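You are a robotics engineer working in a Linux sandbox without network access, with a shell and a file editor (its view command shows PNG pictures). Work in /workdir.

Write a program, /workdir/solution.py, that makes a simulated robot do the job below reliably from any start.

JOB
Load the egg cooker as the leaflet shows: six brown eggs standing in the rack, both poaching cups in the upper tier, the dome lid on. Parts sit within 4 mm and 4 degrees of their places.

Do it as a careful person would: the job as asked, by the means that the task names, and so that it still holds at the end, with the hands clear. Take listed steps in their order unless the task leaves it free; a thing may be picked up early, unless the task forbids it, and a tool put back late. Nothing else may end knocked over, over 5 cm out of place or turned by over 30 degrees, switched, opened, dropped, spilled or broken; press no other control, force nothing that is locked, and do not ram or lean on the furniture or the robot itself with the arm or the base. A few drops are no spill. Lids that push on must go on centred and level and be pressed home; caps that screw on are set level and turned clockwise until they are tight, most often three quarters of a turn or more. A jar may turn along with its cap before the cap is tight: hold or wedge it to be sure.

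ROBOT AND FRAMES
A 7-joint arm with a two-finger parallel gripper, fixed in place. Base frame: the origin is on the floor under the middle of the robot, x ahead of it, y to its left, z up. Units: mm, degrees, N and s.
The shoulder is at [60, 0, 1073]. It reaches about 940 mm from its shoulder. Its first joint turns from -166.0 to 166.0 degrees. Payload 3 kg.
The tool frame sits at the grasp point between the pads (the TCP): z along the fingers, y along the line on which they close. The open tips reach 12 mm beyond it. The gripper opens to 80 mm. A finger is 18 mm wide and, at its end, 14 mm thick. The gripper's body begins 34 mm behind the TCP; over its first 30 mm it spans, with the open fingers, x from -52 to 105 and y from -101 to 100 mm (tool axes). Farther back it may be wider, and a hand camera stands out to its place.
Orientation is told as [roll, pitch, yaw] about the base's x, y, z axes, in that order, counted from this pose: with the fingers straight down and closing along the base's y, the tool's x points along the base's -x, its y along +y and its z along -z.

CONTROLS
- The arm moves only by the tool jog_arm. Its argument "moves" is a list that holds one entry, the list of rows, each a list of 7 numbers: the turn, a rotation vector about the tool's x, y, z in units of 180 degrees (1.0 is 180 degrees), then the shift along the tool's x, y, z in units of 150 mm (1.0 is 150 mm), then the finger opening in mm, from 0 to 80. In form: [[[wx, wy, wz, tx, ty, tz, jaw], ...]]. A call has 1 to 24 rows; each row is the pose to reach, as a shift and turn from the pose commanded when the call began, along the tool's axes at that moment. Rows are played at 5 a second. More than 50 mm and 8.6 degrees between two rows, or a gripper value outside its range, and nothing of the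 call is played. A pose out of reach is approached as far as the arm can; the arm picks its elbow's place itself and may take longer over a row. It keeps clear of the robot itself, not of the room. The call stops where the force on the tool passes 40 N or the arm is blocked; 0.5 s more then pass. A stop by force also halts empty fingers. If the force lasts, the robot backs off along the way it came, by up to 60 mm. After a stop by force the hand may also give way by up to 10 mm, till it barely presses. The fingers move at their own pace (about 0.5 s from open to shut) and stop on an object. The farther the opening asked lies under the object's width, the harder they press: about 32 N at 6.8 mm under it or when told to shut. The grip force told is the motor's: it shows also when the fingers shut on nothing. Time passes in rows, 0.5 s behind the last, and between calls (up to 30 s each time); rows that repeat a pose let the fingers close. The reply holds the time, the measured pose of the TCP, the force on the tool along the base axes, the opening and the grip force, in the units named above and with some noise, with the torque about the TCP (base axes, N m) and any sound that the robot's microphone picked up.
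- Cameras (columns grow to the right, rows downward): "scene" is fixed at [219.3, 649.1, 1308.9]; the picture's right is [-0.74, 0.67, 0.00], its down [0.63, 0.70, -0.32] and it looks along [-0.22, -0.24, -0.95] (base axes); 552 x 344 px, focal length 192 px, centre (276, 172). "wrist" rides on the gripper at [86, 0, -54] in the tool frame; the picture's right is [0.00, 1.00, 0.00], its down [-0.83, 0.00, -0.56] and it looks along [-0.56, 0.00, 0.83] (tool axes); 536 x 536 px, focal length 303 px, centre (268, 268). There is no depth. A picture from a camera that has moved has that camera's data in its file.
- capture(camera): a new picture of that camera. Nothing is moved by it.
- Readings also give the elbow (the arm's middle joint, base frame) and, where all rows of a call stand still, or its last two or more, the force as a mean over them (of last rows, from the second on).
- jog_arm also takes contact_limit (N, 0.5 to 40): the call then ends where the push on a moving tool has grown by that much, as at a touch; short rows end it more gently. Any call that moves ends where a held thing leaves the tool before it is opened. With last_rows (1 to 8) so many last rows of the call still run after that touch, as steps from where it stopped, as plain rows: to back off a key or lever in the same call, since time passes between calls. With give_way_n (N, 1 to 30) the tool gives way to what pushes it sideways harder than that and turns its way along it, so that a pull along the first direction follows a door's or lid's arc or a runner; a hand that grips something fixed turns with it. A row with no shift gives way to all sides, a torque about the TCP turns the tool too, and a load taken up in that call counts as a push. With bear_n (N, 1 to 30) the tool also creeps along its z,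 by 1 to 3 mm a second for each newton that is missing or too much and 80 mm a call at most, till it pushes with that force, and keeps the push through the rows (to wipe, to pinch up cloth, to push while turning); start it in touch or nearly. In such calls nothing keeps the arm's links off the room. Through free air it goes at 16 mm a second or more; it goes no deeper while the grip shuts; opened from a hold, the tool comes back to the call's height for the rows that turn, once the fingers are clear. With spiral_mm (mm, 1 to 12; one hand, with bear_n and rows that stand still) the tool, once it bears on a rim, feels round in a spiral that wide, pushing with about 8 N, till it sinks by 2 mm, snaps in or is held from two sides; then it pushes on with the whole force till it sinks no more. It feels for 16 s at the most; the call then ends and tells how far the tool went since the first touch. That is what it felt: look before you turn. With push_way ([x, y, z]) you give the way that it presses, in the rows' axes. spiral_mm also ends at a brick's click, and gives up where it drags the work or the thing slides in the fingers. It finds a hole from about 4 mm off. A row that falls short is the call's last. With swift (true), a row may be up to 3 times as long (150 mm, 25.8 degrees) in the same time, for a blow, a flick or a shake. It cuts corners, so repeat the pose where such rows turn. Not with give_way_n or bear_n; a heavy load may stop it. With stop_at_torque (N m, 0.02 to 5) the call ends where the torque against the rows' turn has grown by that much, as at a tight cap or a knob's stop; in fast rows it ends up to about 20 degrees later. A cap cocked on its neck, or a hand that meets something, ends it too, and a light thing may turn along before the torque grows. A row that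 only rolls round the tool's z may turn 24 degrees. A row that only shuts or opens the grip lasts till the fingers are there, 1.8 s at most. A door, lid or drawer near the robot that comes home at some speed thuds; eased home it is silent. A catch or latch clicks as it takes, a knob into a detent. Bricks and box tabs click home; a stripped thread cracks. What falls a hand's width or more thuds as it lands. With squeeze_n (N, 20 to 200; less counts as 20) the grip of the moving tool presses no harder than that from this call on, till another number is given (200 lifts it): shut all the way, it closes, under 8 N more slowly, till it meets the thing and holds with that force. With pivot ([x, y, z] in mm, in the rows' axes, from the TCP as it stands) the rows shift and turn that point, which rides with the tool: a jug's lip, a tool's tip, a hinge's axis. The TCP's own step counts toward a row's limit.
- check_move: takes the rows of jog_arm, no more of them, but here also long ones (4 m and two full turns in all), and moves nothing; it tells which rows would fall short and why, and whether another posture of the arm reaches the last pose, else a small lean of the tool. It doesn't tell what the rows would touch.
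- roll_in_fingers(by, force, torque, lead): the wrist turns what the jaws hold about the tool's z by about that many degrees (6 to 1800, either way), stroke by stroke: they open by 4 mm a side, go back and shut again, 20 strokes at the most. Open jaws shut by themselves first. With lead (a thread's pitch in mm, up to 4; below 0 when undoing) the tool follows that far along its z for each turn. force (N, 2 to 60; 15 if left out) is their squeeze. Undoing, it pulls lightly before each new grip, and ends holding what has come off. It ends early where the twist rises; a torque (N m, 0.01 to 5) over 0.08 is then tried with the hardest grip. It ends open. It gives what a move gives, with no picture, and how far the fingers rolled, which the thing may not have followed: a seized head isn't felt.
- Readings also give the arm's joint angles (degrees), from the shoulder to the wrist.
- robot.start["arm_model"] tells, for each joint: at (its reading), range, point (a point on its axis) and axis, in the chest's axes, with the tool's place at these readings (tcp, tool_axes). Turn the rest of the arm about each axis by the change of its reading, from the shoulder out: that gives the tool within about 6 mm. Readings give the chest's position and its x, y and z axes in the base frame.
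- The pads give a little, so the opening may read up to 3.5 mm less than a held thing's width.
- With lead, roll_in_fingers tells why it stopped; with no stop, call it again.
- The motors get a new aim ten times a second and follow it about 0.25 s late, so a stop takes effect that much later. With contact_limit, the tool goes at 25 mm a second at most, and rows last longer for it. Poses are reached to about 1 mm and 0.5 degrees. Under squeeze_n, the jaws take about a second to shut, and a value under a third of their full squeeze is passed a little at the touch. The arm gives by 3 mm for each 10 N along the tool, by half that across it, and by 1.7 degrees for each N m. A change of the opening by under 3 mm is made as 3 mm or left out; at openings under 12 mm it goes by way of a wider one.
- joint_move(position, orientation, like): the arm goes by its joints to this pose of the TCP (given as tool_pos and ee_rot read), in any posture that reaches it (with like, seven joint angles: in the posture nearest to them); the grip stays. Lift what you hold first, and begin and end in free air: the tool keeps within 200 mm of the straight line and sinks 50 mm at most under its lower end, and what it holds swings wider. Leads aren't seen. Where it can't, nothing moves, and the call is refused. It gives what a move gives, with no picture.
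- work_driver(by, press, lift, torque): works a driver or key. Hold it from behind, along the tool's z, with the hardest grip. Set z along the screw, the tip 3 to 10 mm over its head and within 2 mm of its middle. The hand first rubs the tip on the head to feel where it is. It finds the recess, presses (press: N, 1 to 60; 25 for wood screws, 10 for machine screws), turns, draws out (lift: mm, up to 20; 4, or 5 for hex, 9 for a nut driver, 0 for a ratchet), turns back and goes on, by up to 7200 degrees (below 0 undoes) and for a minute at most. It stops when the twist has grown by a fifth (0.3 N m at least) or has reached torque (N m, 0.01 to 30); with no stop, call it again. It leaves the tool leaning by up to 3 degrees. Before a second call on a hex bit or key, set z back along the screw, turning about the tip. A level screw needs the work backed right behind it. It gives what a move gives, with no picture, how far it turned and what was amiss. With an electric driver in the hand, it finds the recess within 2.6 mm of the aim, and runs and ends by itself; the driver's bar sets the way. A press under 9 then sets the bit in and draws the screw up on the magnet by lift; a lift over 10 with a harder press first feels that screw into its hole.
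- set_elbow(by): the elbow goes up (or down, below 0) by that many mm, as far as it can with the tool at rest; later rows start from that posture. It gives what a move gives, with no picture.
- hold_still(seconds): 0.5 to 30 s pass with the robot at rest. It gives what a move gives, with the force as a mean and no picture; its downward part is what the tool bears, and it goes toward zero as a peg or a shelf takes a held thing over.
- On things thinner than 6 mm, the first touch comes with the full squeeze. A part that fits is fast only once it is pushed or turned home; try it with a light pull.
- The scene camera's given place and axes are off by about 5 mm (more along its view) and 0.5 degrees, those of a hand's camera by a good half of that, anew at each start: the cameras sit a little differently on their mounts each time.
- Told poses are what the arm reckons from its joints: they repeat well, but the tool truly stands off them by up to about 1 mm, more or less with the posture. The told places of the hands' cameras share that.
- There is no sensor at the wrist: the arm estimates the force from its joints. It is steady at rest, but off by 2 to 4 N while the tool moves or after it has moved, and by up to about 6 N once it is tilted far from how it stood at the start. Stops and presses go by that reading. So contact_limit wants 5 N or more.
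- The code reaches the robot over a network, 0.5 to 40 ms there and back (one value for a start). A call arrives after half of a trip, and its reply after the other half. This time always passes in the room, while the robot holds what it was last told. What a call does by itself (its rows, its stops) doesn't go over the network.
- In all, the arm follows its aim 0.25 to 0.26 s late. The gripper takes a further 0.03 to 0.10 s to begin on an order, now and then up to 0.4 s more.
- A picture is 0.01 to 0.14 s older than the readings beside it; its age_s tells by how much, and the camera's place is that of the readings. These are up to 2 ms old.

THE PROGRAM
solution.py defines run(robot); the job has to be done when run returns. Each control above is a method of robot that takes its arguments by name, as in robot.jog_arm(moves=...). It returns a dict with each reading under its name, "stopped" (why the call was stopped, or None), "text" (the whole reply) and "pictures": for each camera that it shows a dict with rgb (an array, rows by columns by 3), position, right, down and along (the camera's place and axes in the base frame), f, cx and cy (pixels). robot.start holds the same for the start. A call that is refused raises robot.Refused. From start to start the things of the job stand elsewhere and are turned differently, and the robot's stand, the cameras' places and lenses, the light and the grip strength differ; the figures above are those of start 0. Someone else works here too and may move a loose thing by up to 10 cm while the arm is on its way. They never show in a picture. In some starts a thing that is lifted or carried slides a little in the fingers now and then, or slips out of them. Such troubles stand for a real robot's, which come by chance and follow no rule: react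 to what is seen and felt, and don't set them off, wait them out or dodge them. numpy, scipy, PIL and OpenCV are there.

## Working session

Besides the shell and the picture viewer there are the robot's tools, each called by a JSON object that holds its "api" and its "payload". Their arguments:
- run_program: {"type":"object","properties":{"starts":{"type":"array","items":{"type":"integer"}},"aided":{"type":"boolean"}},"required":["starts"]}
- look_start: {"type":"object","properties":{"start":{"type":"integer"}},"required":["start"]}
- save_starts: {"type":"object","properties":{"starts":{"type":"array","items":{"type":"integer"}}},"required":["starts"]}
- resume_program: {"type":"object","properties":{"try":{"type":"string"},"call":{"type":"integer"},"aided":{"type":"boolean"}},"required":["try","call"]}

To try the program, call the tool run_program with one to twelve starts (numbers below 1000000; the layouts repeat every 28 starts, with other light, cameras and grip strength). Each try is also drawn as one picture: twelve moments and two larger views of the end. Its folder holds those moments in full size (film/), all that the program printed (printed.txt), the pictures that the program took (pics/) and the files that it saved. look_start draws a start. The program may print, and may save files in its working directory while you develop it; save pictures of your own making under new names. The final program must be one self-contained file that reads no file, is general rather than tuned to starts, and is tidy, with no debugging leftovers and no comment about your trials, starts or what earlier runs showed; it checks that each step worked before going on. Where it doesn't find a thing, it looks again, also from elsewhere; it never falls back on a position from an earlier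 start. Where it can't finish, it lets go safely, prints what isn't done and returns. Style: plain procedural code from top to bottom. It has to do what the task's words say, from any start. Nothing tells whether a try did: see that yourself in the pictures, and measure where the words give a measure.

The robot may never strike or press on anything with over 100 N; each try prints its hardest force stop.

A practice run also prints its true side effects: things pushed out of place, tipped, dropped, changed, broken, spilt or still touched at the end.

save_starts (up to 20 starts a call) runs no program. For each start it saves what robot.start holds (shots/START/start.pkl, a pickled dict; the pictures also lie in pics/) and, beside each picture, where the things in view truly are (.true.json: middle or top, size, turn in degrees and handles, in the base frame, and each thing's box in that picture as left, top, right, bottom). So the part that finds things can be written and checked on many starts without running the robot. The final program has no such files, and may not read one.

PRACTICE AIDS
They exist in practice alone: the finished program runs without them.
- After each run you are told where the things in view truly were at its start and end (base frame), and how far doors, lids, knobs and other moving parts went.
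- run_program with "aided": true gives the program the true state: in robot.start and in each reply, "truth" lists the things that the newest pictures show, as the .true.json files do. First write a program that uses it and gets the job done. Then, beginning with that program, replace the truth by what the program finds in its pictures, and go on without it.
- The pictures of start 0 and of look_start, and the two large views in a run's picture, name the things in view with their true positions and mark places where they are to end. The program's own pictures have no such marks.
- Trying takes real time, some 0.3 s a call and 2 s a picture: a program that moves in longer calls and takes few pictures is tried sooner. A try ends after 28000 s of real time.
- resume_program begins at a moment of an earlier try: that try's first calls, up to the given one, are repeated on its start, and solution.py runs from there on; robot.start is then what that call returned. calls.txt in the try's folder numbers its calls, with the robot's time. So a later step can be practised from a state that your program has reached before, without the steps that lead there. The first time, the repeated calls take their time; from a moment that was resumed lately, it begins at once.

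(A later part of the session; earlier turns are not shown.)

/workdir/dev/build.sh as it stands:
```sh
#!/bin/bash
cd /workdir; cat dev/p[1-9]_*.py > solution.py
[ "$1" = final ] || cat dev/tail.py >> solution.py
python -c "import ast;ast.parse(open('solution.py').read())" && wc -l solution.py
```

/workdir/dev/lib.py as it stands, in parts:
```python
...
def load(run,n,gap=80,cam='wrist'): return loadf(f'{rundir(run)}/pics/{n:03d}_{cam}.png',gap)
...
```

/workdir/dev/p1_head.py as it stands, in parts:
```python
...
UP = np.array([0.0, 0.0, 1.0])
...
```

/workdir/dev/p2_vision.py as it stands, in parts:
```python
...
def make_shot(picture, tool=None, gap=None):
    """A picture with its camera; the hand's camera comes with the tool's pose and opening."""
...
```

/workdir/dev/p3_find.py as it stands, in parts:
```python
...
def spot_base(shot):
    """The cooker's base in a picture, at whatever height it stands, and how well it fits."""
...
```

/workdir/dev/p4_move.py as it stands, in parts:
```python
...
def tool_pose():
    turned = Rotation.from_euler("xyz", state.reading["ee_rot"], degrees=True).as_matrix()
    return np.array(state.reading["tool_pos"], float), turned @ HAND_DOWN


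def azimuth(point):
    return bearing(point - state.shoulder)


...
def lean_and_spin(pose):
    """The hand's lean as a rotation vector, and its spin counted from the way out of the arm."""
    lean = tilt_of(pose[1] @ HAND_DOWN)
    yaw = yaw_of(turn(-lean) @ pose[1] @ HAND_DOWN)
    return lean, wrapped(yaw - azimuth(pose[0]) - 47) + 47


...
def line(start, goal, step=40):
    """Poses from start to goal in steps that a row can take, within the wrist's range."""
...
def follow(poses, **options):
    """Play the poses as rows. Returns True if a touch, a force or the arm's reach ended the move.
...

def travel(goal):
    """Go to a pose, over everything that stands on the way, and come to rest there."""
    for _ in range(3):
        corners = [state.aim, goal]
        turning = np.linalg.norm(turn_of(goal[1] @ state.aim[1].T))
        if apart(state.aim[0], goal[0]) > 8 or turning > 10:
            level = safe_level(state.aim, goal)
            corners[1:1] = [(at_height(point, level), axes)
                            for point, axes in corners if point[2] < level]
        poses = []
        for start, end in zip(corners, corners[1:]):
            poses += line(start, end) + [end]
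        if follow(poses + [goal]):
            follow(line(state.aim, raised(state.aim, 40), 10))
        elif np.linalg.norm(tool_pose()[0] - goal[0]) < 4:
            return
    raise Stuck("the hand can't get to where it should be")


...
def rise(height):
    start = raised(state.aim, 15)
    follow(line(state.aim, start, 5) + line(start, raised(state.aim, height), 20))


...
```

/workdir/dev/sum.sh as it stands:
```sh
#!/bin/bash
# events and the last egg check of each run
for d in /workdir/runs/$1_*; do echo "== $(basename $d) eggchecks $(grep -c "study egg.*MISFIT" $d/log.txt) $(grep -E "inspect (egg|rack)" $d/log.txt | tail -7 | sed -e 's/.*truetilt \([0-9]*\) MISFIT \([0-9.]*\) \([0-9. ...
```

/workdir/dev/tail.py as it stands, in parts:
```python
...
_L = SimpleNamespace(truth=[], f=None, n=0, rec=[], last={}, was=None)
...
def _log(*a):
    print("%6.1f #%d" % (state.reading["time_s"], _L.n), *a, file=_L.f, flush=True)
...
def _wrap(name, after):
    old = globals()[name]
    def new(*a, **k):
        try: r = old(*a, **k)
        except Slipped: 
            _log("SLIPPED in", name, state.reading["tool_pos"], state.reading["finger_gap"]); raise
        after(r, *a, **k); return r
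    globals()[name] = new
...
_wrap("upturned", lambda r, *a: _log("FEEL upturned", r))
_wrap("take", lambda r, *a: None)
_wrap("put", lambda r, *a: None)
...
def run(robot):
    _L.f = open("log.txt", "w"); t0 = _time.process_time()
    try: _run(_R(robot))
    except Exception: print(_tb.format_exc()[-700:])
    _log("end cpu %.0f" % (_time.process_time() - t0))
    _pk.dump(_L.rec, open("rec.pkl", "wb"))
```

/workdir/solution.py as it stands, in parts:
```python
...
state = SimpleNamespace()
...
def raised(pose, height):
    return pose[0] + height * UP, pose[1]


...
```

```bash
cd /workdir; python - <<'E'
p='dev/p4_move.py'; s=open(p).read()
def rep(a,b):
    global s
    assert s.count(a)==1,(a,s.count(a))
    s=s.replace(a,b)
rep('''def travel(goal):
    """Go to a pose, over everything that stands on the way, and come to rest there."""
    for _ in range(3):
''','''def twisted():
    """From a posture with the upper arm back and turned aside, the first joint winds up."""
    joints = state.reading["joint angles"]
    return joints[1] < 0 and abs(joints[2]) > 45


def untwist():
    """Rise into free air and have the arm take its plain posture there, the elbow on top."""
    rise(max(state.table + 300 - state.aim[0][2], 40))
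    plain = [float(azimuth(state.aim[0])), 10, 0, 105, 0, 65, -float(lean_and_spin(state.aim)[1])]
    try:
        state.reading = state.robot.joint_move(position=state.reading["tool_pos"],
                                               orientation=state.reading["ee_rot"], like=plain)
    except state.robot.Refused:
        state.reading = state.robot.set_elbow(by=200)
    state.aim = tool_pose()


def travel(goal):
    """Go to a pose, over everything that stands on the way, and come to rest there."""
    for _ in range(4):
''')
rep('''        if follow(poses + [goal]):
            follow(line(state.aim, raised(state.aim, 40), 10))
''','''        if follow(poses + [goal]) or twisted():
            untwist()
''')
open(p,'w').write(s)
p='dev/tail.py'; s=open(p).read()
rep('''_wrap("take",''','''_unt = untwist
def untwist():
    _log("UNTWIST from", state.reading["tool_pos"], np.round(state.reading["joint angles"]), state.reading["stopped"]); _unt()
    _log("UNTWIST to  ", state.reading["tool_pos"], np.round(state.reading["joint angles"]), state.reading["stopped"], state.reading["elbow"])
_L.J = []
_wrap("travel", lambda r, goal: _L.J.append(state.reading["joint angles"]))
_wrap("take",''')
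rep('''    _log("end cpu''','''    _log("JOINTS", np.min(_L.J, 0).round(), np.max(_L.J, 0).round())
    _log("end cpu''')
open(p,'w').write(s)
E
sed -i 's/HUNT|FEEL|TURNOVER/HUNT|FEEL|UNTWIST|JOINTS/' dev/sum.sh
dev/build.sh; echo 'def install(kind, slot): raise Stuck("enough")' >> solution.py
```

```text
1280 solution.py
```

{"api": "run_program", "payload": {"starts": [107], "aided": true}}

```text
start 107: the program ran to its end; ended at 73 s after 29 calls; force stops 0; side effects: none; picture: runs/040_start107/film.png
truly, at the start (base frame, mm): egg cooker base middle [362.0, 572.0, 770.0], turned -49.0 degrees; egg rack middle [273.0, 852.0, 773.0], turned -29.0 degrees; brown egg middle [81.0, 728.0, 783.0], turned -42.0 degrees; brown egg middle [127.0, 687.0, 783.0], turned -42.0 degrees; brown egg middle [174.0, 646.0, 783.0], turned -42.0 degrees; brown egg middle [122.0, 774.0, 783.0], turned -42.0 degrees; brown egg middle [168.0, 733.0, 783.0], turned -42.0 degrees; brown egg middle [215.0, 692.0, 783.0], turned -42.0 degrees; upper tier middle [503.0, 386.0, 801.0], turned -24.0 degrees; poaching cup middle [601.0, 257.0, 762.0], turned -44.0 degrees; poaching cup middle [670.0, 329.0, 762.0], turned -44.0 degrees; dome lid middle [647.0, 535.0, 789.0], turned -44.0 degrees
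truly, at the end (base frame, mm): egg cooker base middle [362.0, 572.0, 770.0], turned -49.0 degrees; egg rack middle [273.0, 852.0, 773.0], turned -29.0 degrees; brown egg middle [81.0, 728.0, 783.0], turned -42.0 degrees; brown egg middle [127.0, 687.0, 783.0], turned -42.0 degrees; brown egg middle [174.0, 646.0, 783.0], turned -42.0 degrees; brown egg middle [122.0, 774.0, 783.0], turned -42.0 degrees; brown egg middle [168.0, 733.0, 783.0], turned -42.0 degrees; brown egg middle [215.0, 692.0, 783.0], turned -42.0 degrees; upper tier middle [503.0, 386.0, 801.0], turned -24.0 degrees; poaching cup middle [601.0, 257.0, 762.0], turned -44.0 degrees; poaching cup middle [670.0, 329.0, 762.0], turned -44.0 degrees; dome lid middle [647.0, 535.0, 789.0], turned -44.0 degrees; pink egg holder middle [148.0, 710.0, 756.0], turned -41.0 degrees; grey cutting board middle [214.0, 784.0, 744.0], turned -41.0 degrees; black cutting board middle [615.0, 423.0, 744.0], turned -44.0 degrees
Stopped: enough. Not done: rack, egg, tier, cup, lid.
```

{"api": "save_starts", "payload": {"starts": [112,113,114,115,116,117,118,119,120,121,122,123,124,125,126,127,128,129,130,131]}}

```text
shots/112: start.pkl, pics/000_scene.true.json, pics/000_wrist.true.json
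shots/113: start.pkl, pics/000_scene.true.json, pics/000_wrist.true.json
shots/114: start.pkl, pics/000_scene.true.json, pics/000_wrist.true.json
shots/115: start.pkl, pics/000_scene.true.json, pics/000_wrist.true.json
shots/116: start.pkl, pics/000_scene.true.json, pics/000_wrist.true.json
shots/117: start.pkl, pics/000_scene.true.json, pics/000_wrist.true.json
shots/118: start.pkl, pics/000_scene.true.json, pics/000_wrist.true.json
shots/119: start.pkl, pics/000_scene.true.json, pics/000_wrist.true.json
shots/120: start.pkl, pics/000_scene.true.json, pics/000_wrist.true.json
shots/121: start.pkl, pics/000_scene.true.json, pics/000_wrist.true.json
shots/122: start.pkl, pics/000_scene.true.json, pics/000_wrist.true.json
shots/123: start.pkl, pics/000_scene.true.json, pics/000_wrist.true.json
shots/124: start.pkl, pics/000_scene.true.json, pics/000_wrist.true.json
shots/125: start.pkl, pics/000_scene.true.json, pics/000_wrist.true.json
shots/126: start.pkl, pics/000_scene.true.json, pics/000_wrist.true.json
shots/127: start.pkl, pics/000_scene.true.json, pics/000_wrist.true.json
shots/128: start.pkl, pics/000_scene.true.json, pics/000_wrist.true.json
shots/129: start.pkl, pics/000_scene.true.json, pics/000_wrist.true.json
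shots/130: start.pkl, pics/000_scene.true.json, pics/000_wrist.true.json
shots/131: start.pkl, pics/000_scene.true.json, pics/000_wrist.true.json
```

{"api": "save_starts", "payload": {"starts": [132,133,134,135,136,137,138,139,140,141,142,143,144,145,146,147,148,149,150,151]}}

```text
shots/132: start.pkl, pics/000_scene.true.json, pics/000_wrist.true.json
shots/133: start.pkl, pics/000_scene.true.json, pics/000_wrist.true.json
shots/134: start.pkl, pics/000_scene.true.json, pics/000_wrist.true.json
shots/135: start.pkl, pics/000_scene.true.json, pics/000_wrist.true.json
shots/136: start.pkl, pics/000_scene.true.json, pics/000_wrist.true.json
shots/137: start.pkl, pics/000_scene.true.json, pics/000_wrist.true.json
shots/138: start.pkl, pics/000_scene.true.json, pics/000_wrist.true.json
shots/139: start.pkl, pics/000_scene.true.json, pics/000_wrist.true.json
shots/140: start.pkl, pics/000_scene.true.json, pics/000_wrist.true.json
shots/141: start.pkl, pics/000_scene.true.json, pics/000_wrist.true.json
shots/142: start.pkl, pics/000_scene.true.json, pics/000_wrist.true.json
shots/143: start.pkl, pics/000_scene.true.json, pics/000_wrist.true.json
shots/144: start.pkl, pics/000_scene.true.json, pics/000_wrist.true.json
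shots/145: start.pkl, pics/000_scene.true.json, pics/000_wrist.true.json
shots/146: start.pkl, pics/000_scene.true.json, pics/000_wrist.true.json
shots/147: start.pkl, pics/000_scene.true.json, pics/000_wrist.true.json
shots/148: start.pkl, pics/000_scene.true.json, pics/000_wrist.true.json
shots/149: start.pkl, pics/000_scene.true.json, pics/000_wrist.true.json
shots/150: start.pkl, pics/000_scene.true.json, pics/000_wrist.true.json
shots/151: start.pkl, pics/000_scene.true.json, pics/000_wrist.true.json
```

{"api": "save_starts", "payload": {"starts": [152,153,154,155,156,157,158,159,160,161,162,163,164,165,166,167,168,169,170,171]}}

```text
shots/152: start.pkl, pics/000_scene.true.json, pics/000_wrist.true.json
shots/153: start.pkl, pics/000_scene.true.json, pics/000_wrist.true.json
shots/154: start.pkl, pics/000_scene.true.json, pics/000_wrist.true.json
shots/155: start.pkl, pics/000_scene.true.json, pics/000_wrist.true.json
shots/156: start.pkl, pics/000_scene.true.json, pics/000_wrist.true.json
shots/157: start.pkl, pics/000_scene.true.json, pics/000_wrist.true.json
shots/158: start.pkl, pics/000_scene.true.json, pics/000_wrist.true.json
shots/159: start.pkl, pics/000_scene.true.json, pics/000_wrist.true.json
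shots/160: start.pkl, pics/000_scene.true.json, pics/000_wrist.true.json
shots/161: start.pkl, pics/000_scene.true.json, pics/000_wrist.true.json
shots/162: start.pkl, pics/000_scene.true.json, pics/000_wrist.true.json
shots/163: start.pkl, pics/000_scene.true.json, pics/000_wrist.true.json
shots/164: start.pkl, pics/000_scene.true.json, pics/000_wrist.true.json
shots/165: start.pkl, pics/000_scene.true.json, pics/000_wrist.true.json
shots/166: start.pkl, pics/000_scene.true.json, pics/000_wrist.true.json
shots/167: start.pkl, pics/000_scene.true.json, pics/000_wrist.true.json
shots/168: start.pkl, pics/000_scene.true.json, pics/000_wrist.true.json
shots/169: start.pkl, pics/000_scene.true.json, pics/000_wrist.true.json
shots/170: start.pkl, pics/000_scene.true.json, pics/000_wrist.true.json
shots/171: start.pkl, pics/000_scene.true.json, pics/000_wrist.true.json
```

{"api": "save_starts", "payload": {"starts": [172,173,174,175,176,177,178,179,180,181,182,183,184,185,186,187,188,189,190,191]}}

```text
shots/172: start.pkl, pics/000_scene.true.json, pics/000_wrist.true.json
shots/173: start.pkl, pics/000_scene.true.json, pics/000_wrist.true.json
shots/174: start.pkl, pics/000_scene.true.json, pics/000_wrist.true.json
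shots/175: start.pkl, pics/000_scene.true.json, pics/000_wrist.true.json
shots/176: start.pkl, pics/000_scene.true.json, pics/000_wrist.true.json
shots/177: start.pkl, pics/000_scene.true.json, pics/000_wrist.true.json
shots/178: start.pkl, pics/000_scene.true.json, pics/000_wrist.true.json
shots/179: start.pkl, pics/000_scene.true.json, pics/000_wrist.true.json
shots/180: start.pkl, pics/000_scene.true.json, pics/000_wrist.true.json
shots/181: start.pkl, pics/000_scene.true.json, pics/000_wrist.true.json
shots/182: start.pkl, pics/000_scene.true.json, pics/000_wrist.true.json
shots/183: start.pkl, pics/000_scene.true.json, pics/000_wrist.true.json
shots/184: start.pkl, pics/000_scene.true.json, pics/000_wrist.true.json
shots/185: start.pkl, pics/000_scene.true.json, pics/000_wrist.true.json
shots/186: start.pkl, pics/000_scene.true.json, pics/000_wrist.true.json
shots/187: start.pkl, pics/000_scene.true.json, pics/000_wrist.true.json
shots/188: start.pkl, pics/000_scene.true.json, pics/000_wrist.true.json
shots/189: start.pkl, pics/000_scene.true.json, pics/000_wrist.true.json
shots/190: start.pkl, pics/000_scene.true.json, pics/000_wrist.true.json
shots/191: start.pkl, pics/000_scene.true.json, pics/000_wrist.true.json
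```

{"api": "save_starts", "payload": {"starts": [192,193,194,195,196,197,198,199,200,201,202,203,204,205,206,207,208,209,210,211]}}

```text
shots/192: start.pkl, pics/000_scene.true.json, pics/000_wrist.true.json
shots/193: start.pkl, pics/000_scene.true.json, pics/000_wrist.true.json
shots/194: start.pkl, pics/000_scene.true.json, pics/000_wrist.true.json
shots/195: start.pkl, pics/000_scene.true.json, pics/000_wrist.true.json
shots/196: start.pkl, pics/000_scene.true.json, pics/000_wrist.true.json
shots/197: start.pkl, pics/000_scene.true.json, pics/000_wrist.true.json
shots/198: start.pkl, pics/000_scene.true.json, pics/000_wrist.true.json
shots/199: start.pkl, pics/000_scene.true.json, pics/000_wrist.true.json
shots/200: start.pkl, pics/000_scene.true.json, pics/000_wrist.true.json
shots/201: start.pkl, pics/000_scene.true.json, pics/000_wrist.true.json
shots/202: start.pkl, pics/000_scene.true.json, pics/000_wrist.true.json
shots/203: start.pkl, pics/000_scene.true.json, pics/000_wrist.true.json
shots/204: start.pkl, pics/000_scene.true.json, pics/000_wrist.true.json
shots/205: start.pkl, pics/000_scene.true.json, pics/000_wrist.true.json
shots/206: start.pkl, pics/000_scene.true.json, pics/000_wrist.true.json
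shots/207: start.pkl, pics/000_scene.true.json, pics/000_wrist.true.json
shots/208: start.pkl, pics/000_scene.true.json, pics/000_wrist.true.json
shots/209: start.pkl, pics/000_scene.true.json, pics/000_wrist.true.json
shots/210: start.pkl, pics/000_scene.true.json, pics/000_wrist.true.json
shots/211: start.pkl, pics/000_scene.true.json, pics/000_wrist.true.json
```

```bash
cd /workdir; cut -c1-250 $(ls -d runs/*_start107 | tail -1)/log.txt; python - <<'E'
import pickle,glob,numpy as np
np.set_printoptions(suppress=True)
rows=[]
for f in sorted(glob.glob('shots/*/start.pkl'),key=lambda f:int(f.split('/')[1])):
    d=pickle.load(open(f,'rb')); rows.append((int(f.split('/')[1]), *d['tool_pos'], *d['ee_rot'], *d['joint angles'], d['pictures']['scene']['rgb'].mean(), d['pictures']['wrist']['rgb'].mean()))
R=np.array(rows); print(R.min(0).round(), R.max(0).round(),sep='\n')
for r in R[np.argsort(-np.abs(R[:,8]*R[:,9]))[:14]]: print(r.round().astype(int))
print(); 
for r in R[np.argsort(R[:,9])[:6]]: print(r.round().astype(int))
print(); 
for r in R[np.argsort(R[:,-2])[[0,1,2,3,-3,-2,-1]]]: print(r.round().astype(int))
E
```

```text
  11.1 #0 UNTWIST from [347.1, 536.9, 1037.5] [ 158.  -35.  -94.  128.  -72.   30. -131.] None
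  15.7 #0 UNTWIST to   [347.2, 536.0, 1077.4] [  81.   -1.  -19.  132.   -1.   15. -180.] None [98.0, 66.0, 1391.0]
  34.7 #6 calib [ 1.29 -0.04  4.69  0.23 -0.06 -0.03] [361.8 572.2 739.7] yaw 0.0 tilt(0.0 0.0) ERR (-0.2 0.2 -0.3) yaw 49.0 truetilt 0
  57.3 #8 survey ['rack', 'egg', 'tier', 'cup', 'lid'] [('rack', [273.0, 852.0, 748.0]), ('egg', [121.0, 774.0, 783.0]), ('egg', [215.0, 692.0, 783.0]), ('egg', [127.0, 687.0, 783.0]), ('egg', [174.0, 646.0, 783.0]), ('egg', [168.0, 733.0, 783.0]), (
  70.3 #10 lamp True [361.8 572.2 739.7] yaw -48.6 tilt(0.0 -0.0) ERR (-0.2 0.2 -0.3) yaw 0.4 truetilt 0 share 0.88
  72.6 #10 JOINTS [  64.    3.  -54.  103.    2.   -2. -188.] [131.  44.  -1. 140.  63.  54.  65.]
  72.6 #10 end cpu 14
[   0. -123.  122.  995.   -0.   -0.   -0.   17.  -50.  -32.  117.  -25.
   48.   18.   78.   61.]
[ 211.  516.  544. 1104.    0.    0.    0.  100.    4.   70.  159.   18.
   72.  110.  142.  140.]
[ 107  356  122 1076    0    0    0   58  -50  -32  155  -25   72   45
   88   93]
[ 125  378  125 1064    0    0    0   55  -43  -31  154  -22   67   41
  112   94]
[ 192   -2  511 1062    0    0    0   24  -15   70  125   16   61   85
   99   85]
[ 115  -11  375 1043    0    0    0   69  -32   30  150   18   59   86
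  102  108]
[ 183  -14  410 1033    0    0    0   62  -25   38  145   18   57   86
   99   67]
[  12  -20  408 1029    0    0    0   63  -25   37  146   18   56   87
   99   80]
[ 18 -38 400 996   0   0   0  65 -22  39 149  18  50  90  94  70]
[  27   33  386 1094    0    0    0   65  -33   26  144   15   67   81
   95   79]
[ 131  -25  400 1070    0    0    0   70  -28   29  143   15   62   90
  102   82]
[  24  -52  410 1073    0    0    0   73  -25   30  140   14   62   94
   98   74]
[ 166   41  396 1094    0    0    0   66  -30   24  143   13   66   82
   96   83]
[ 179  -77  437 1074    0    0    0   70  -19   35  135   12   62   98
  111   91]
[  25    9  488 1091    0    0    0   49  -15   44  127   12   64   87
  117   89]
[ 169   56  373 1097    0    0    0   70  -34   18  146   11   67   81
  109   86]

[ 107  356  122 1076    0    0    0   58  -50  -32  155  -25   72   45
   88   93]
[ 125  378  125 1064    0    0    0   55  -43  -31  154  -22   67   41
  112   94]
[ 171  302  379 1103    0    0    0   74  -19  -15  133   -5   65   62
  117  130]
[ 142  356  269 1096    0    0    0   46  -27   -4  142   -2   65   44
   96   89]
[ 163  392  122 1057    0    0    0   24  -34   -4  154   -2   60   22
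  103   82]
[ 201  389  131 1076    0    0    0   25  -35   -3  151   -2   64   24
  102   85]

[ 202  109  506 1104    0    0    0   73   -8   11  123    2   65   83
   78   95]
[ 210  428  229 1000    0    0    0   31  -14    0  146    0   48   32
   80  108]
[   9  397  278 1057    0    0    0   38  -18    2  140    1   58   39
   81   97]
[ 205  -19  541 1007    0    0    0   98    4    0  124    0   52   98
   86   74]
[ 188  417  261 1026    0    0    0   36  -15    0  142    0   53   36
  127   98]
[122 391 287 996   0   0   0  40 -13   1 145   0  48  41 130 127]
[ 119  367  423 1076    0    0    0   54   -4    0  123    0   61   54
  142  126]
```

{"api": "run_program", "payload": {"starts": [125,192,115,183,171,142,163,201,166,179,169,202], "aided": true}}

```text
start 125: the program ran to its end; ended at 72 s after 31 calls; force stops 0; side effects: none; picture: runs/046_start125/film.png
truly, at the start (base frame, mm): egg cooker base middle [396.0, 630.0, 770.0], turned -57.0 degrees; egg rack middle [268.0, 851.0, 773.0], turned -35.0 degrees; brown egg middle [65.0, 745.0, 783.0], turned -47.0 degrees; brown egg middle [107.0, 700.0, 783.0], turned -48.0 degrees; brown egg middle [150.0, 655.0, 783.0], turned -48.0 degrees; brown egg middle [110.0, 788.0, 783.0], turned -47.0 degrees; brown egg middle [152.0, 743.0, 783.0], turned -47.0 degrees; brown egg middle [195.0, 698.0, 783.0], turned -47.0 degrees; upper tier middle [501.0, 387.0, 801.0], turned -28.0 degrees; poaching cup middle [590.0, 252.0, 762.0], turned -48.0 degrees; poaching cup middle [664.0, 319.0, 762.0], turned -48.0 degrees; dome lid middle [656.0, 526.0, 789.0], turned -48.0 degrees
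truly, at the end (base frame, mm): egg cooker base middle [396.0, 630.0, 770.0], turned -57.0 degrees; egg rack middle [268.0, 851.0, 773.0], turned -35.0 degrees; brown egg middle [65.0, 745.0, 783.0], turned -47.0 degrees; brown egg middle [107.0, 700.0, 783.0], turned -48.0 degrees; brown egg middle [150.0, 655.0, 783.0], turned -48.0 degrees; brown egg middle [110.0, 788.0, 783.0], turned -47.0 degrees; brown egg middle [152.0, 743.0, 783.0], turned -47.0 degrees; brown egg middle [195.0, 698.0, 783.0], turned -47.0 degrees; upper tier middle [501.0, 387.0, 801.0], turned -28.0 degrees; poaching cup middle [590.0, 252.0, 762.0], turned -48.0 degrees; poaching cup middle [664.0, 319.0, 762.0], turned -48.0 degrees; dome lid middle [656.0, 526.0, 789.0], turned -48.0 degrees; pink egg holder middle [130.0, 721.0, 756.0], turned -47.0 degrees; grey cutting board middle [203.0, 790.0, 744.0], turned -47.0 degrees; black cutting board middle [616.0, 417.0, 744.0], turned -48.0 degrees
Stopped: enough. Not done: rack, egg, tier, cup, lid.

start 192: the program ran to its end; ended at 71 s after 31 calls; force stops 0; side effects: none; picture: runs/046_start192/film.png
truly, at the start (base frame, mm): egg cooker base middle [376.0, 583.0, 770.0], turned -48.0 degrees; egg rack middle [279.0, 857.0, 773.0], turned -28.0 degrees; brown egg middle [89.0, 729.0, 783.0], turned -41.0 degrees; brown egg middle [137.0, 689.0, 783.0], turned -41.0 degrees; brown egg middle [184.0, 649.0, 783.0], turned -41.0 degrees; brown egg middle [129.0, 776.0, 783.0], turned -41.0 degrees; brown egg middle [177.0, 736.0, 783.0], turned -41.0 degrees; brown egg middle [224.0, 696.0, 783.0], turned -41.0 degrees; upper tier middle [500.0, 373.0, 801.0], turned -27.0 degrees; poaching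 cup middle [591.0, 239.0, 762.0], turned -47.0 degrees; poaching cup middle [664.0, 307.0, 762.0], turned -47.0 degrees; dome lid middle [652.0, 515.0, 789.0], turned -47.0 degrees; pink egg holder middle [157.0, 712.0, 756.0], turned -40.0 degrees
truly, at the end (base frame, mm): egg cooker base middle [376.0, 583.0, 770.0], turned -48.0 degrees; egg rack middle [279.0, 857.0, 773.0], turned -28.0 degrees; brown egg middle [89.0, 729.0, 783.0], turned -41.0 degrees; brown egg middle [137.0, 689.0, 783.0], turned -41.0 degrees; brown egg middle [184.0, 649.0, 783.0], turned -41.0 degrees; brown egg middle [129.0, 776.0, 783.0], turned -41.0 degrees; brown egg middle [177.0, 736.0, 783.0], turned -41.0 degrees; brown egg middle [224.0, 696.0, 783.0], turned -41.0 degrees; upper tier middle [500.0, 373.0, 801.0], turned -27.0 degrees; poaching cup middle [591.0, 239.0, 762.0], turned -47.0 degrees; poaching cup middle [664.0, 307.0, 762.0], turned -47.0 degrees; dome lid middle [652.0, 515.0, 789.0], turned -47.0 degrees; pink egg holder middle [157.0, 712.0, 756.0], turned -40.0 degrees; grey cutting board middle [221.0, 789.0, 744.0], turned -40.0 degrees; black cutting board middle [614.0, 404.0, 744.0], turned -47.0 degrees
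Stopped: enough. Not done: rack, egg, tier, cup, lid.

start 115: the program ran to its end; ended at 63 s after 26 calls; force stops 0; side effects: none; picture: runs/046_start115/film.png
truly, at the start (base frame, mm): egg cooker base middle [378.0, 590.0, 770.0], turned -44.0 degrees; egg rack middle [297.0, 855.0, 773.0], turned -34.0 degrees; brown egg middle [95.0, 747.0, 783.0], turned -47.0 degrees; brown egg middle [138.0, 702.0, 783.0], turned -47.0 degrees; brown egg middle [181.0, 657.0, 783.0], turned -47.0 degrees; brown egg middle [140.0, 790.0, 783.0], turned -47.0 degrees; brown egg middle [183.0, 745.0, 783.0], turned -47.0 degrees; brown egg middle [226.0, 700.0, 783.0], turned -47.0 degrees; upper tier middle [508.0, 357.0, 801.0], turned -19.0 degrees; poaching cup middle [618.0, 237.0, 762.0], turned -39.0 degrees; poaching cup middle [680.0, 315.0, 762.0], turned -39.0 degrees; dome lid middle [638.0, 519.0, 789.0], turned -39.0 degrees
truly, at the end (base frame, mm): egg cooker base middle [378.0, 590.0, 770.0], turned -44.0 degrees; egg rack middle [297.0, 855.0, 773.0], turned -34.0 degrees; brown egg middle [95.0, 747.0, 783.0], turned -47.0 degrees; brown egg middle [138.0, 702.0, 783.0], turned -47.0 degrees; brown egg middle [181.0, 657.0, 783.0], turned -47.0 degrees; brown egg middle [140.0, 790.0, 783.0], turned -47.0 degrees; brown egg middle [183.0, 745.0, 783.0], turned -47.0 degrees; brown egg middle [226.0, 700.0, 783.0], turned -47.0 degrees; upper tier middle [508.0, 357.0, 801.0], turned -19.0 degrees; poaching cup middle [618.0, 237.0, 762.0], turned -39.0 degrees; poaching cup middle [680.0, 315.0, 762.0], turned -39.0 degrees; dome lid middle [638.0, 519.0, 789.0], turned -39.0 degrees; pink egg holder middle [161.0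, 723.0, 756.0], turned -46.0 degrees; grey cutting board middle [233.0, 792.0, 744.0], turned -46.0 degrees; black cutting board middle [617.0, 404.0, 744.0], turned -39.0 degrees
Stopped: enough. Not done: rack, egg, tier, cup, lid.

start 183: the program ran to its end; ended at 82 s after 35 calls; force stops 0; side effects: none; picture: runs/046_start183/film.png
truly, at the start (base frame, mm): egg cooker base middle [361.0, 604.0, 770.0], turned -55.0 degrees; egg rack middle [257.0, 859.0, 773.0], turned -32.0 degrees; brown egg middle [58.0, 745.0, 783.0], turned -45.0 degrees; brown egg middle [103.0, 701.0, 783.0], turned -45.0 degrees; brown egg middle [147.0, 658.0, 783.0], turned -45.0 degrees; brown egg middle [102.0, 789.0, 783.0], turned -45.0 degrees; brown egg middle [146.0, 746.0, 783.0], turned -45.0 degrees; brown egg middle [190.0, 702.0, 783.0], turned -45.0 degrees; upper tier middle [494.0, 391.0, 801.0], turned -28.0 degrees; poaching cup middle [584.0, 255.0, 762.0], turned -48.0 degrees; poaching cup middle [658.0, 323.0, 762.0], turned -48.0 degrees; dome lid middle [648.0, 531.0, 789.0], turned -48.0 degrees; pink egg holder middle [124.0, 723.0, 756.0], turned -44.0 degrees
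truly, at the end (base frame, mm): egg cooker base middle [361.0, 604.0, 770.0], turned -55.0 degrees; egg rack middle [257.0, 859.0, 773.0], turned -32.0 degrees; brown egg middle [58.0, 745.0, 783.0], turned -45.0 degrees; brown egg middle [103.0, 701.0, 783.0], turned -45.0 degrees; brown egg middle [147.0, 658.0, 783.0], turned -45.0 degrees; brown egg middle [102.0, 789.0, 783.0], turned -45.0 degrees; brown egg middle [146.0, 746.0, 783.0], turned -45.0 degrees; brown egg middle [190.0, 702.0, 783.0], turned -45.0 degrees; upper tier middle [494.0, 391.0, 801.0], turned -28.0 degrees; poaching cup middle [584.0, 255.0, 762.0], turned -48.0 degrees; poaching cup middle [658.0, 323.0, 762.0], turned -48.0 degrees; dome lid middle [648.0, 531.0, 789.0], turned -48.0 degrees; pink egg holder middle [124.0, 723.0, 756.0], turned -44.0 degrees; grey cutting board middle [194.0, 795.0, 744.0], turned -44.0 degrees; black cutting board middle [609.0, 421.0, 744.0], turned -48.0 degrees
Stopped: enough. Not done: rack, egg, tier, cup, lid.

start 171: the program ran to its end; ended at 65 s after 26 calls; force stops 0; side effects: none; picture: runs/046_start171/film.png
truly, at the start (base frame, mm): egg cooker base middle [378.0, 590.0, 770.0], turned -44.0 degrees; egg rack middle [297.0, 855.0, 773.0], turned -34.0 degrees; brown egg middle [95.0, 747.0, 783.0], turned -47.0 degrees; brown egg middle [138.0, 702.0, 783.0], turned -47.0 degrees; brown egg middle [181.0, 657.0, 783.0], turned -47.0 degrees; brown egg middle [140.0, 790.0, 783.0], turned -47.0 degrees; brown egg middle [183.0, 745.0, 783.0], turned -47.0 degrees; brown egg middle [226.0, 700.0, 783.0], turned -47.0 degrees; upper tier middle [508.0, 357.0, 801.0], turned -19.0 degrees; poaching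 cup middle [618.0, 237.0, 762.0], turned -39.0 degrees; poaching cup middle [680.0, 315.0, 762.0], turned -39.0 degrees; dome lid middle [638.0, 519.0, 789.0], turned -39.0 degrees
truly, at the end (base frame, mm): egg cooker base middle [378.0, 590.0, 770.0], turned -44.0 degrees; egg rack middle [297.0, 855.0, 773.0], turned -34.0 degrees; brown egg middle [95.0, 747.0, 783.0], turned -47.0 degrees; brown egg middle [138.0, 702.0, 783.0], turned -47.0 degrees; brown egg middle [181.0, 657.0, 783.0], turned -47.0 degrees; brown egg middle [140.0, 790.0, 783.0], turned -47.0 degrees; brown egg middle [183.0, 745.0, 783.0], turned -47.0 degrees; brown egg middle [226.0, 700.0, 783.0], turned -47.0 degrees; upper tier middle [508.0, 357.0, 801.0], turned -19.0 degrees; poaching cup middle [618.0, 237.0, 762.0], turned -39.0 degrees; poaching cup middle [680.0, 315.0, 762.0], turned -39.0 degrees; dome lid middle [638.0, 519.0, 789.0], turned -39.0 degrees; pink egg holder middle [161.0, 723.0, 756.0], turned -46.0 degrees; grey cutting board middle [233.0, 792.0, 744.0], turned -46.0 degrees; black cutting board middle [617.0, 404.0, 744.0], turned -39.0 degrees
Stopped: enough. Not done: rack, egg, tier, cup, lid.

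start 142: the program ran to its end; ended at 69 s after 29 calls; force stops 0; side effects: none; picture: runs/046_start142/film.png
truly, at the start (base frame, mm): egg cooker base middle [408.0, 613.0, 770.0], turned -38.0 degrees; egg rack middle [274.0, 834.0, 773.0], turned -35.0 degrees; brown egg middle [71.0, 728.0, 783.0], turned -47.0 degrees; brown egg middle [114.0, 683.0, 783.0], turned -48.0 degrees; brown egg middle [156.0, 637.0, 783.0], turned -48.0 degrees; brown egg middle [116.0, 770.0, 783.0], turned -47.0 degrees; brown egg middle [159.0, 725.0, 783.0], turned -47.0 degrees; brown egg middle [201.0, 680.0, 783.0], turned -47.0 degrees; upper tier middle [510.0, 365.0, 801.0], turned -22.0 degrees; poaching cup middle [612.0, 239.0, 762.0], turned -42.0 degrees; poaching cup middle [679.0, 313.0, 762.0], turned -42.0 degrees; dome lid middle [650.0, 519.0, 789.0], turned -42.0 degrees
truly, at the end (base frame, mm): egg cooker base middle [408.0, 613.0, 770.0], turned -38.0 degrees; egg rack middle [274.0, 834.0, 773.0], turned -35.0 degrees; brown egg middle [71.0, 728.0, 783.0], turned -47.0 degrees; brown egg middle [114.0, 683.0, 783.0], turned -48.0 degrees; brown egg middle [156.0, 637.0, 783.0], turned -48.0 degrees; brown egg middle [116.0, 770.0, 783.0], turned -47.0 degrees; brown egg middle [159.0, 725.0, 783.0], turned -47.0 degrees; brown egg middle [201.0, 680.0, 783.0], turned -47.0 degrees; upper tier middle [510.0, 365.0, 801.0], turned -22.0 degrees; poaching cup middle [612.0, 239.0, 762.0], turned -42.0 degrees; poaching cup middle [679.0, 313.0, 762.0], turned -42.0 degrees; dome lid middle [650.0, 519.0, 789.0], turned -42.0 degrees; pink egg holder middle [136.0, 704.0, 756.0], turned -47.0 degrees; black cutting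 board middle [621.0, 406.0, 744.0], turned -42.0 degrees; grey cutting board middle [209.0, 772.0, 744.0], turned -47.0 degrees
Stopped: enough. Not done: rack, egg, tier, cup, lid.

start 163: the program ran to its end; ended at 63 s after 26 calls; force stops 0; side effects: none; picture: runs/046_start163/film.png
truly, at the start (base frame, mm): egg cooker base middle [362.0, 572.0, 770.0], turned -49.0 degrees; egg rack middle [273.0, 852.0, 773.0], turned -29.0 degrees; brown egg middle [81.0, 728.0, 783.0], turned -42.0 degrees; brown egg middle [127.0, 687.0, 783.0], turned -42.0 degrees; brown egg middle [174.0, 646.0, 783.0], turned -42.0 degrees; brown egg middle [122.0, 774.0, 783.0], turned -42.0 degrees; brown egg middle [168.0, 733.0, 783.0], turned -42.0 degrees; brown egg middle [215.0, 692.0, 783.0], turned -42.0 degrees; upper tier middle [503.0, 386.0, 801.0], turned -24.0 degrees; poaching cup middle [601.0, 257.0, 762.0], turned -44.0 degrees; poaching cup middle [670.0, 329.0, 762.0], turned -44.0 degrees; dome lid middle [647.0, 535.0, 789.0], turned -44.0 degrees
truly, at the end (base frame, mm): egg cooker base middle [362.0, 572.0, 770.0], turned -49.0 degrees; egg rack middle [273.0, 852.0, 773.0], turned -29.0 degrees; brown egg middle [81.0, 728.0, 783.0], turned -42.0 degrees; brown egg middle [127.0, 687.0, 783.0], turned -42.0 degrees; brown egg middle [174.0, 646.0, 783.0], turned -42.0 degrees; brown egg middle [122.0, 774.0, 783.0], turned -42.0 degrees; brown egg middle [168.0, 733.0, 783.0], turned -42.0 degrees; brown egg middle [215.0, 692.0, 783.0], turned -42.0 degrees; upper tier middle [503.0, 386.0, 801.0], turned -24.0 degrees; poaching cup middle [601.0, 257.0, 762.0], turned -44.0 degrees; poaching cup middle [670.0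, 329.0, 762.0], turned -44.0 degrees; dome lid middle [647.0, 535.0, 789.0], turned -44.0 degrees; pink egg holder middle [148.0, 710.0, 756.0], turned -41.0 degrees; grey cutting board middle [214.0, 784.0, 744.0], turned -41.0 degrees; black cutting board middle [615.0, 423.0, 744.0], turned -44.0 degrees
Stopped: enough. Not done: rack, egg, tier, cup, lid.

start 201: the program ran to its end; ended at 64 s after 26 calls; force stops 0; side effects: none; picture: runs/046_start201/film.png
truly, at the start (base frame, mm): egg cooker base middle [385.0, 612.0, 770.0], turned -45.0 degrees; egg rack middle [286.0, 845.0, 773.0], turned -39.0 degrees; brown egg middle [76.0, 754.0, 783.0], turned -51.0 degrees; brown egg middle [115.0, 706.0, 783.0], turned -52.0 degrees; brown egg middle [154.0, 658.0, 783.0], turned -52.0 degrees; brown egg middle [124.0, 793.0, 783.0], turned -52.0 degrees; brown egg middle [163.0, 745.0, 783.0], turned -51.0 degrees; brown egg middle [202.0, 697.0, 783.0], turned -51.0 degrees; upper tier middle [482.0, 397.0, 801.0], turned -28.0 degrees; poaching cup middle [570.0, 261.0, 762.0], turned -48.0 degrees; poaching cup middle [645.0, 327.0, 762.0], turned -48.0 degrees; dome lid middle [638.0, 535.0, 789.0], turned -48.0 degrees
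truly, at the end (base frame, mm): egg cooker base middle [385.0, 612.0, 770.0], turned -45.0 degrees; egg rack middle [286.0, 845.0, 773.0], turned -39.0 degrees; brown egg middle [76.0, 754.0, 783.0], turned -51.0 degrees; brown egg middle [115.0, 706.0, 783.0], turned -52.0 degrees; brown egg middle [154.0, 658.0, 783.0], turned -52.0 degrees; brown egg middle [124.0, 793.0, 783.0], turned -52.0 degrees; brown egg middle [163.0, 745.0, 783.0], turned -51.0 degrees; brown egg middle [202.0, 697.0, 783.0], turned -51.0 degrees; upper tier middle [482.0, 397.0, 801.0], turned -28.0 degrees; poaching cup middle [570.0, 261.0, 762.0], turned -48.0 degrees; poaching cup middle [645.0, 327.0, 762.0], turned -48.0 degrees; dome lid middle [638.0, 535.0, 789.0], turned -48.0 degrees; pink egg holder middle [139.0, 725.0, 756.0], turned -51.0 degrees; grey cutting board middle [217.0, 788.0, 744.0], turned -51.0 degrees; black cutting board middle [597.0, 426.0, 744.0], turned -48.0 degrees
Stopped: enough. Not done: rack, egg, tier, cup, lid.

start 166: the program ran to its end; ended at 72 s after 31 calls; force stops 0; side effects: none; picture: runs/046_start166/film.png
truly, at the start (base frame, mm): egg cooker base middle [389.0, 598.0, 770.0], turned -51.0 degrees; egg rack middle [271.0, 853.0, 773.0], turned -28.0 degrees; brown egg middle [81.0, 724.0, 783.0], turned -41.0 degrees; brown egg middle [129.0, 684.0, 783.0], turned -41.0 degrees; brown egg middle [177.0, 645.0, 783.0], turned -41.0 degrees; brown egg middle [121.0, 772.0, 783.0], turned -41.0 degrees; brown egg middle [169.0, 732.0, 783.0], turned -41.0 degrees; brown egg middle [216.0, 692.0, 783.0], turned -41.0 degrees; upper tier middle [507.0, 373.0, 801.0], turned -23.0 degrees; poaching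 cup middle [606.0, 245.0, 762.0], turned -43.0 degrees; poaching cup middle [675.0, 318.0, 762.0], turned -43.0 degrees; dome lid middle [650.0, 525.0, 789.0], turned -43.0 degrees
truly, at the end (base frame, mm): egg cooker base middle [389.0, 598.0, 770.0], turned -51.0 degrees; egg rack middle [271.0, 853.0, 773.0], turned -28.0 degrees; brown egg middle [81.0, 724.0, 783.0], turned -41.0 degrees; brown egg middle [129.0, 684.0, 783.0], turned -41.0 degrees; brown egg middle [177.0, 645.0, 783.0], turned -41.0 degrees; brown egg middle [121.0, 772.0, 783.0], turned -41.0 degrees; brown egg middle [169.0, 732.0, 783.0], turned -41.0 degrees; brown egg middle [216.0, 692.0, 783.0], turned -41.0 degrees; upper tier middle [507.0, 373.0, 801.0], turned -23.0 degrees; poaching cup middle [606.0, 245.0, 762.0], turned -43.0 degrees; poaching cup middle [675.0, 318.0, 762.0], turned -43.0 degrees; dome lid middle [650.0, 525.0, 789.0], turned -43.0 degrees; pink egg holder middle [149.0, 708.0, 756.0], turned -40.0 degrees; grey cutting board middle [213.0, 784.0, 744.0], turned -40.0 degrees; black cutting board middle [619.0, 412.0, 744.0], turned -43.0 degrees
Stopped: enough. Not done: rack, egg, tier, cup, lid.

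start 179: the program ran to its end; ended at 70 s after 31 calls; force stops 0; side effects: none; picture: runs/046_start179/film.png
truly, at the start (base frame, mm): egg cooker base middle [393.0, 603.0, 770.0], turned -42.0 degrees; egg rack middle [281.0, 835.0, 773.0], turned -37.0 degrees; brown egg middle [74.0, 736.0, 783.0], turned -49.0 degrees; brown egg middle [115.0, 689.0, 783.0], turned -49.0 degrees; brown egg middle [156.0, 643.0, 783.0], turned -49.0 degrees; brown egg middle [121.0, 777.0, 783.0], turned -49.0 degrees; brown egg middle [162.0, 730.0, 783.0], turned -49.0 degrees; brown egg middle [203.0, 684.0, 783.0], turned -49.0 degrees; upper tier middle [502.0, 366.0, 801.0], turned -24.0 degrees; poaching cup middle [599.0, 237.0, 762.0], turned -44.0 degrees; poaching cup middle [669.0, 309.0, 762.0], turned -44.0 degrees; dome lid middle [647.0, 516.0, 789.0], turned -44.0 degrees
truly, at the end (base frame, mm): egg cooker base middle [393.0, 603.0, 770.0], turned -42.0 degrees; egg rack middle [281.0, 835.0, 773.0], turned -37.0 degrees; brown egg middle [74.0, 736.0, 783.0], turned -49.0 degrees; brown egg middle [115.0, 689.0, 783.0], turned -49.0 degrees; brown egg middle [156.0, 643.0, 783.0], turned -49.0 degrees; brown egg middle [121.0, 777.0, 783.0], turned -49.0 degrees; brown egg middle [162.0, 730.0, 783.0], turned -49.0 degrees; brown egg middle [203.0, 684.0, 783.0], turned -49.0 degrees; upper tier middle [502.0, 366.0, 801.0], turned -24.0 degrees; poaching cup middle [599.0, 237.0, 762.0], turned -44.0 degrees; poaching cup middle [669.0, 309.0, 762.0], turned -44.0 degrees; dome lid middle [647.0, 516.0, 789.0], turned -44.0 degrees; pink egg holder middle [139.0, 710.0, 756.0], turned -49.0 degrees; grey cutting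 board middle [214.0, 775.0, 744.0], turned -49.0 degrees; black cutting board middle [615.0, 404.0, 744.0], turned -44.0 degrees
Stopped: enough. Not done: rack, egg, tier, cup, lid.

start 169: the program ran to its end; ended at 70 s after 31 calls; force stops 0; side effects: none; picture: runs/046_start169/film.png
truly, at the start (base frame, mm): egg cooker base middle [361.0, 582.0, 770.0], turned -42.0 degrees; egg rack middle [283.0, 850.0, 773.0], turned -34.0 degrees; brown egg middle [81.0, 742.0, 783.0], turned -47.0 degrees; brown egg middle [124.0, 697.0, 783.0], turned -47.0 degrees; brown egg middle [167.0, 653.0, 783.0], turned -47.0 degrees; brown egg middle [126.0, 785.0, 783.0], turned -47.0 degrees; brown egg middle [169.0, 740.0, 783.0], turned -47.0 degrees; brown egg middle [212.0, 696.0, 783.0], turned -47.0 degrees; upper tier middle [485.0, 383.0, 801.0], turned -28.0 degrees; poaching cup middle [574.0, 247.0, 762.0], turned -48.0 degrees; poaching cup middle [648.0, 314.0, 762.0], turned -48.0 degrees; dome lid middle [640.0, 522.0, 789.0], turned -48.0 degrees
truly, at the end (base frame, mm): egg cooker base middle [361.0, 582.0, 770.0], turned -42.0 degrees; egg rack middle [283.0, 850.0, 773.0], turned -34.0 degrees; brown egg middle [81.0, 742.0, 783.0], turned -47.0 degrees; brown egg middle [124.0, 697.0, 783.0], turned -47.0 degrees; brown egg middle [167.0, 653.0, 783.0], turned -47.0 degrees; brown egg middle [126.0, 785.0, 783.0], turned -47.0 degrees; brown egg middle [169.0, 740.0, 783.0], turned -47.0 degrees; brown egg middle [212.0, 696.0, 783.0], turned -47.0 degrees; upper tier middle [485.0, 383.0, 801.0], turned -28.0 degrees; poaching cup middle [574.0, 247.0, 762.0], turned -48.0 degrees; poaching cup middle [648.0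, 314.0, 762.0], turned -48.0 degrees; dome lid middle [640.0, 522.0, 789.0], turned -48.0 degrees; pink egg holder middle [146.0, 719.0, 756.0], turned -46.0 degrees; grey cutting board middle [218.0, 788.0, 744.0], turned -46.0 degrees; black cutting board middle [600.0, 412.0, 744.0], turned -48.0 degrees
Stopped: enough. Not done: rack, egg, tier, cup, lid.

start 202: the program ran to its end; ended at 72 s after 31 calls; force stops 0; side effects: none; picture: runs/046_start202/film.png
truly, at the start (base frame, mm): egg cooker base middle [349.0, 583.0, 770.0], turned -42.0 degrees; egg rack middle [276.0, 846.0, 773.0], turned -36.0 degrees; brown egg middle [71.0, 744.0, 783.0], turned -48.0 degrees; brown egg middle [112.0, 698.0, 783.0], turned -49.0 degrees; brown egg middle [154.0, 652.0, 783.0], turned -49.0 degrees; brown egg middle [116.0, 785.0, 783.0], turned -48.0 degrees; brown egg middle [158.0, 740.0, 783.0], turned -48.0 degrees; brown egg middle [200.0, 694.0, 783.0], turned -48.0 degrees; upper tier middle [483.0, 382.0, 801.0], turned -28.0 degrees; poaching cup middle [570.0, 246.0, 762.0], turned -48.0 degrees; poaching cup middle [645.0, 312.0, 762.0], turned -48.0 degrees; dome lid middle [638.0, 520.0, 789.0], turned -48.0 degrees; pink egg holder middle [135.0, 719.0, 756.0], turned -48.0 degrees
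truly, at the end (base frame, mm): egg cooker base middle [349.0, 583.0, 770.0], turned -42.0 degrees; egg rack middle [276.0, 846.0, 773.0], turned -36.0 degrees; brown egg middle [71.0, 744.0, 783.0], turned -48.0 degrees; brown egg middle [112.0, 698.0, 783.0], turned -49.0 degrees; brown egg middle [154.0, 652.0, 783.0], turned -49.0 degrees; brown egg middle [116.0, 785.0, 783.0], turned -48.0 degrees; brown egg middle [158.0, 740.0, 783.0], turned -48.0 degrees; brown egg middle [200.0, 694.0, 783.0], turned -48.0 degrees; upper tier middle [483.0, 382.0, 801.0], turned -28.0 degrees; poaching cup middle [570.0, 246.0, 762.0], turned -48.0 degrees; poaching cup middle [645.0, 312.0, 762.0], turned -48.0 degrees; dome lid middle [638.0, 520.0, 789.0], turned -48.0 degrees; pink egg holder middle [135.0, 719.0, 756.0], turned -48.0 degrees; grey cutting board middle [209.0, 786.0, 744.0], turned -48.0 degrees; black cutting board middle [598.0, 410.0, 744.0], turned -48.0 degrees
Stopped: enough. Not done: rack, egg, tier, cup, lid.
```

```bash
cd /workdir; for d in runs/041_*; do echo $d; grep -v "survey\|end cpu" $d/log.txt | cut -c1-170; done
export OMP_NUM_THREADS=1 OPENBLAS_NUM_THREADS=1; cat > dev/t_first.py <<'E'
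exec(open('/workdir/dev/lib.py').read())
res=[]
for n in range(112,212):
    d=pickle.load(open(f'/workdir/shots/{n}/start.pkl','rb')); state.reading=d; state.things=[]; state.mount=np.zeros(6)
    shots=[make_shot(d['pictures']['scene']),make_shot(d['pictures']['wrist'],tool_pose(),80)]
    pose,share=max((spot_base(s) for s in shots),key=lambda r:r[1])
    t=json.load(open(f'/workdir/shots/{n}/pics/000_scene.true.json')); t=t['things'] if isinstance(t,dict) else t
    b=[x for x in t if 'base' in x['name']]
    err=np.linalg.norm(pose[0]+30*UP-b[0]['centre']) if b and pose else -1
    res.append((n,share,err))
    if share<0.7 or err>40 or err<0: print(n,round(share,2),round(err),flush=True)
R=np.array(res); print(np.percentile(R[:,1],[0,5,50]),np.percentile(R[:,2],[50,95,100]))
E
python dev/t_first.py
```

```text
runs/041_*
137 0.97 45
145 0.0 -1
159 0.38 1130
184 0.93 50
[0.         0.84448276 1.        ] [   6.31290808   35.75044947 1130.44258934]grep: runs/041_*/log.txt: No such file or directory
```

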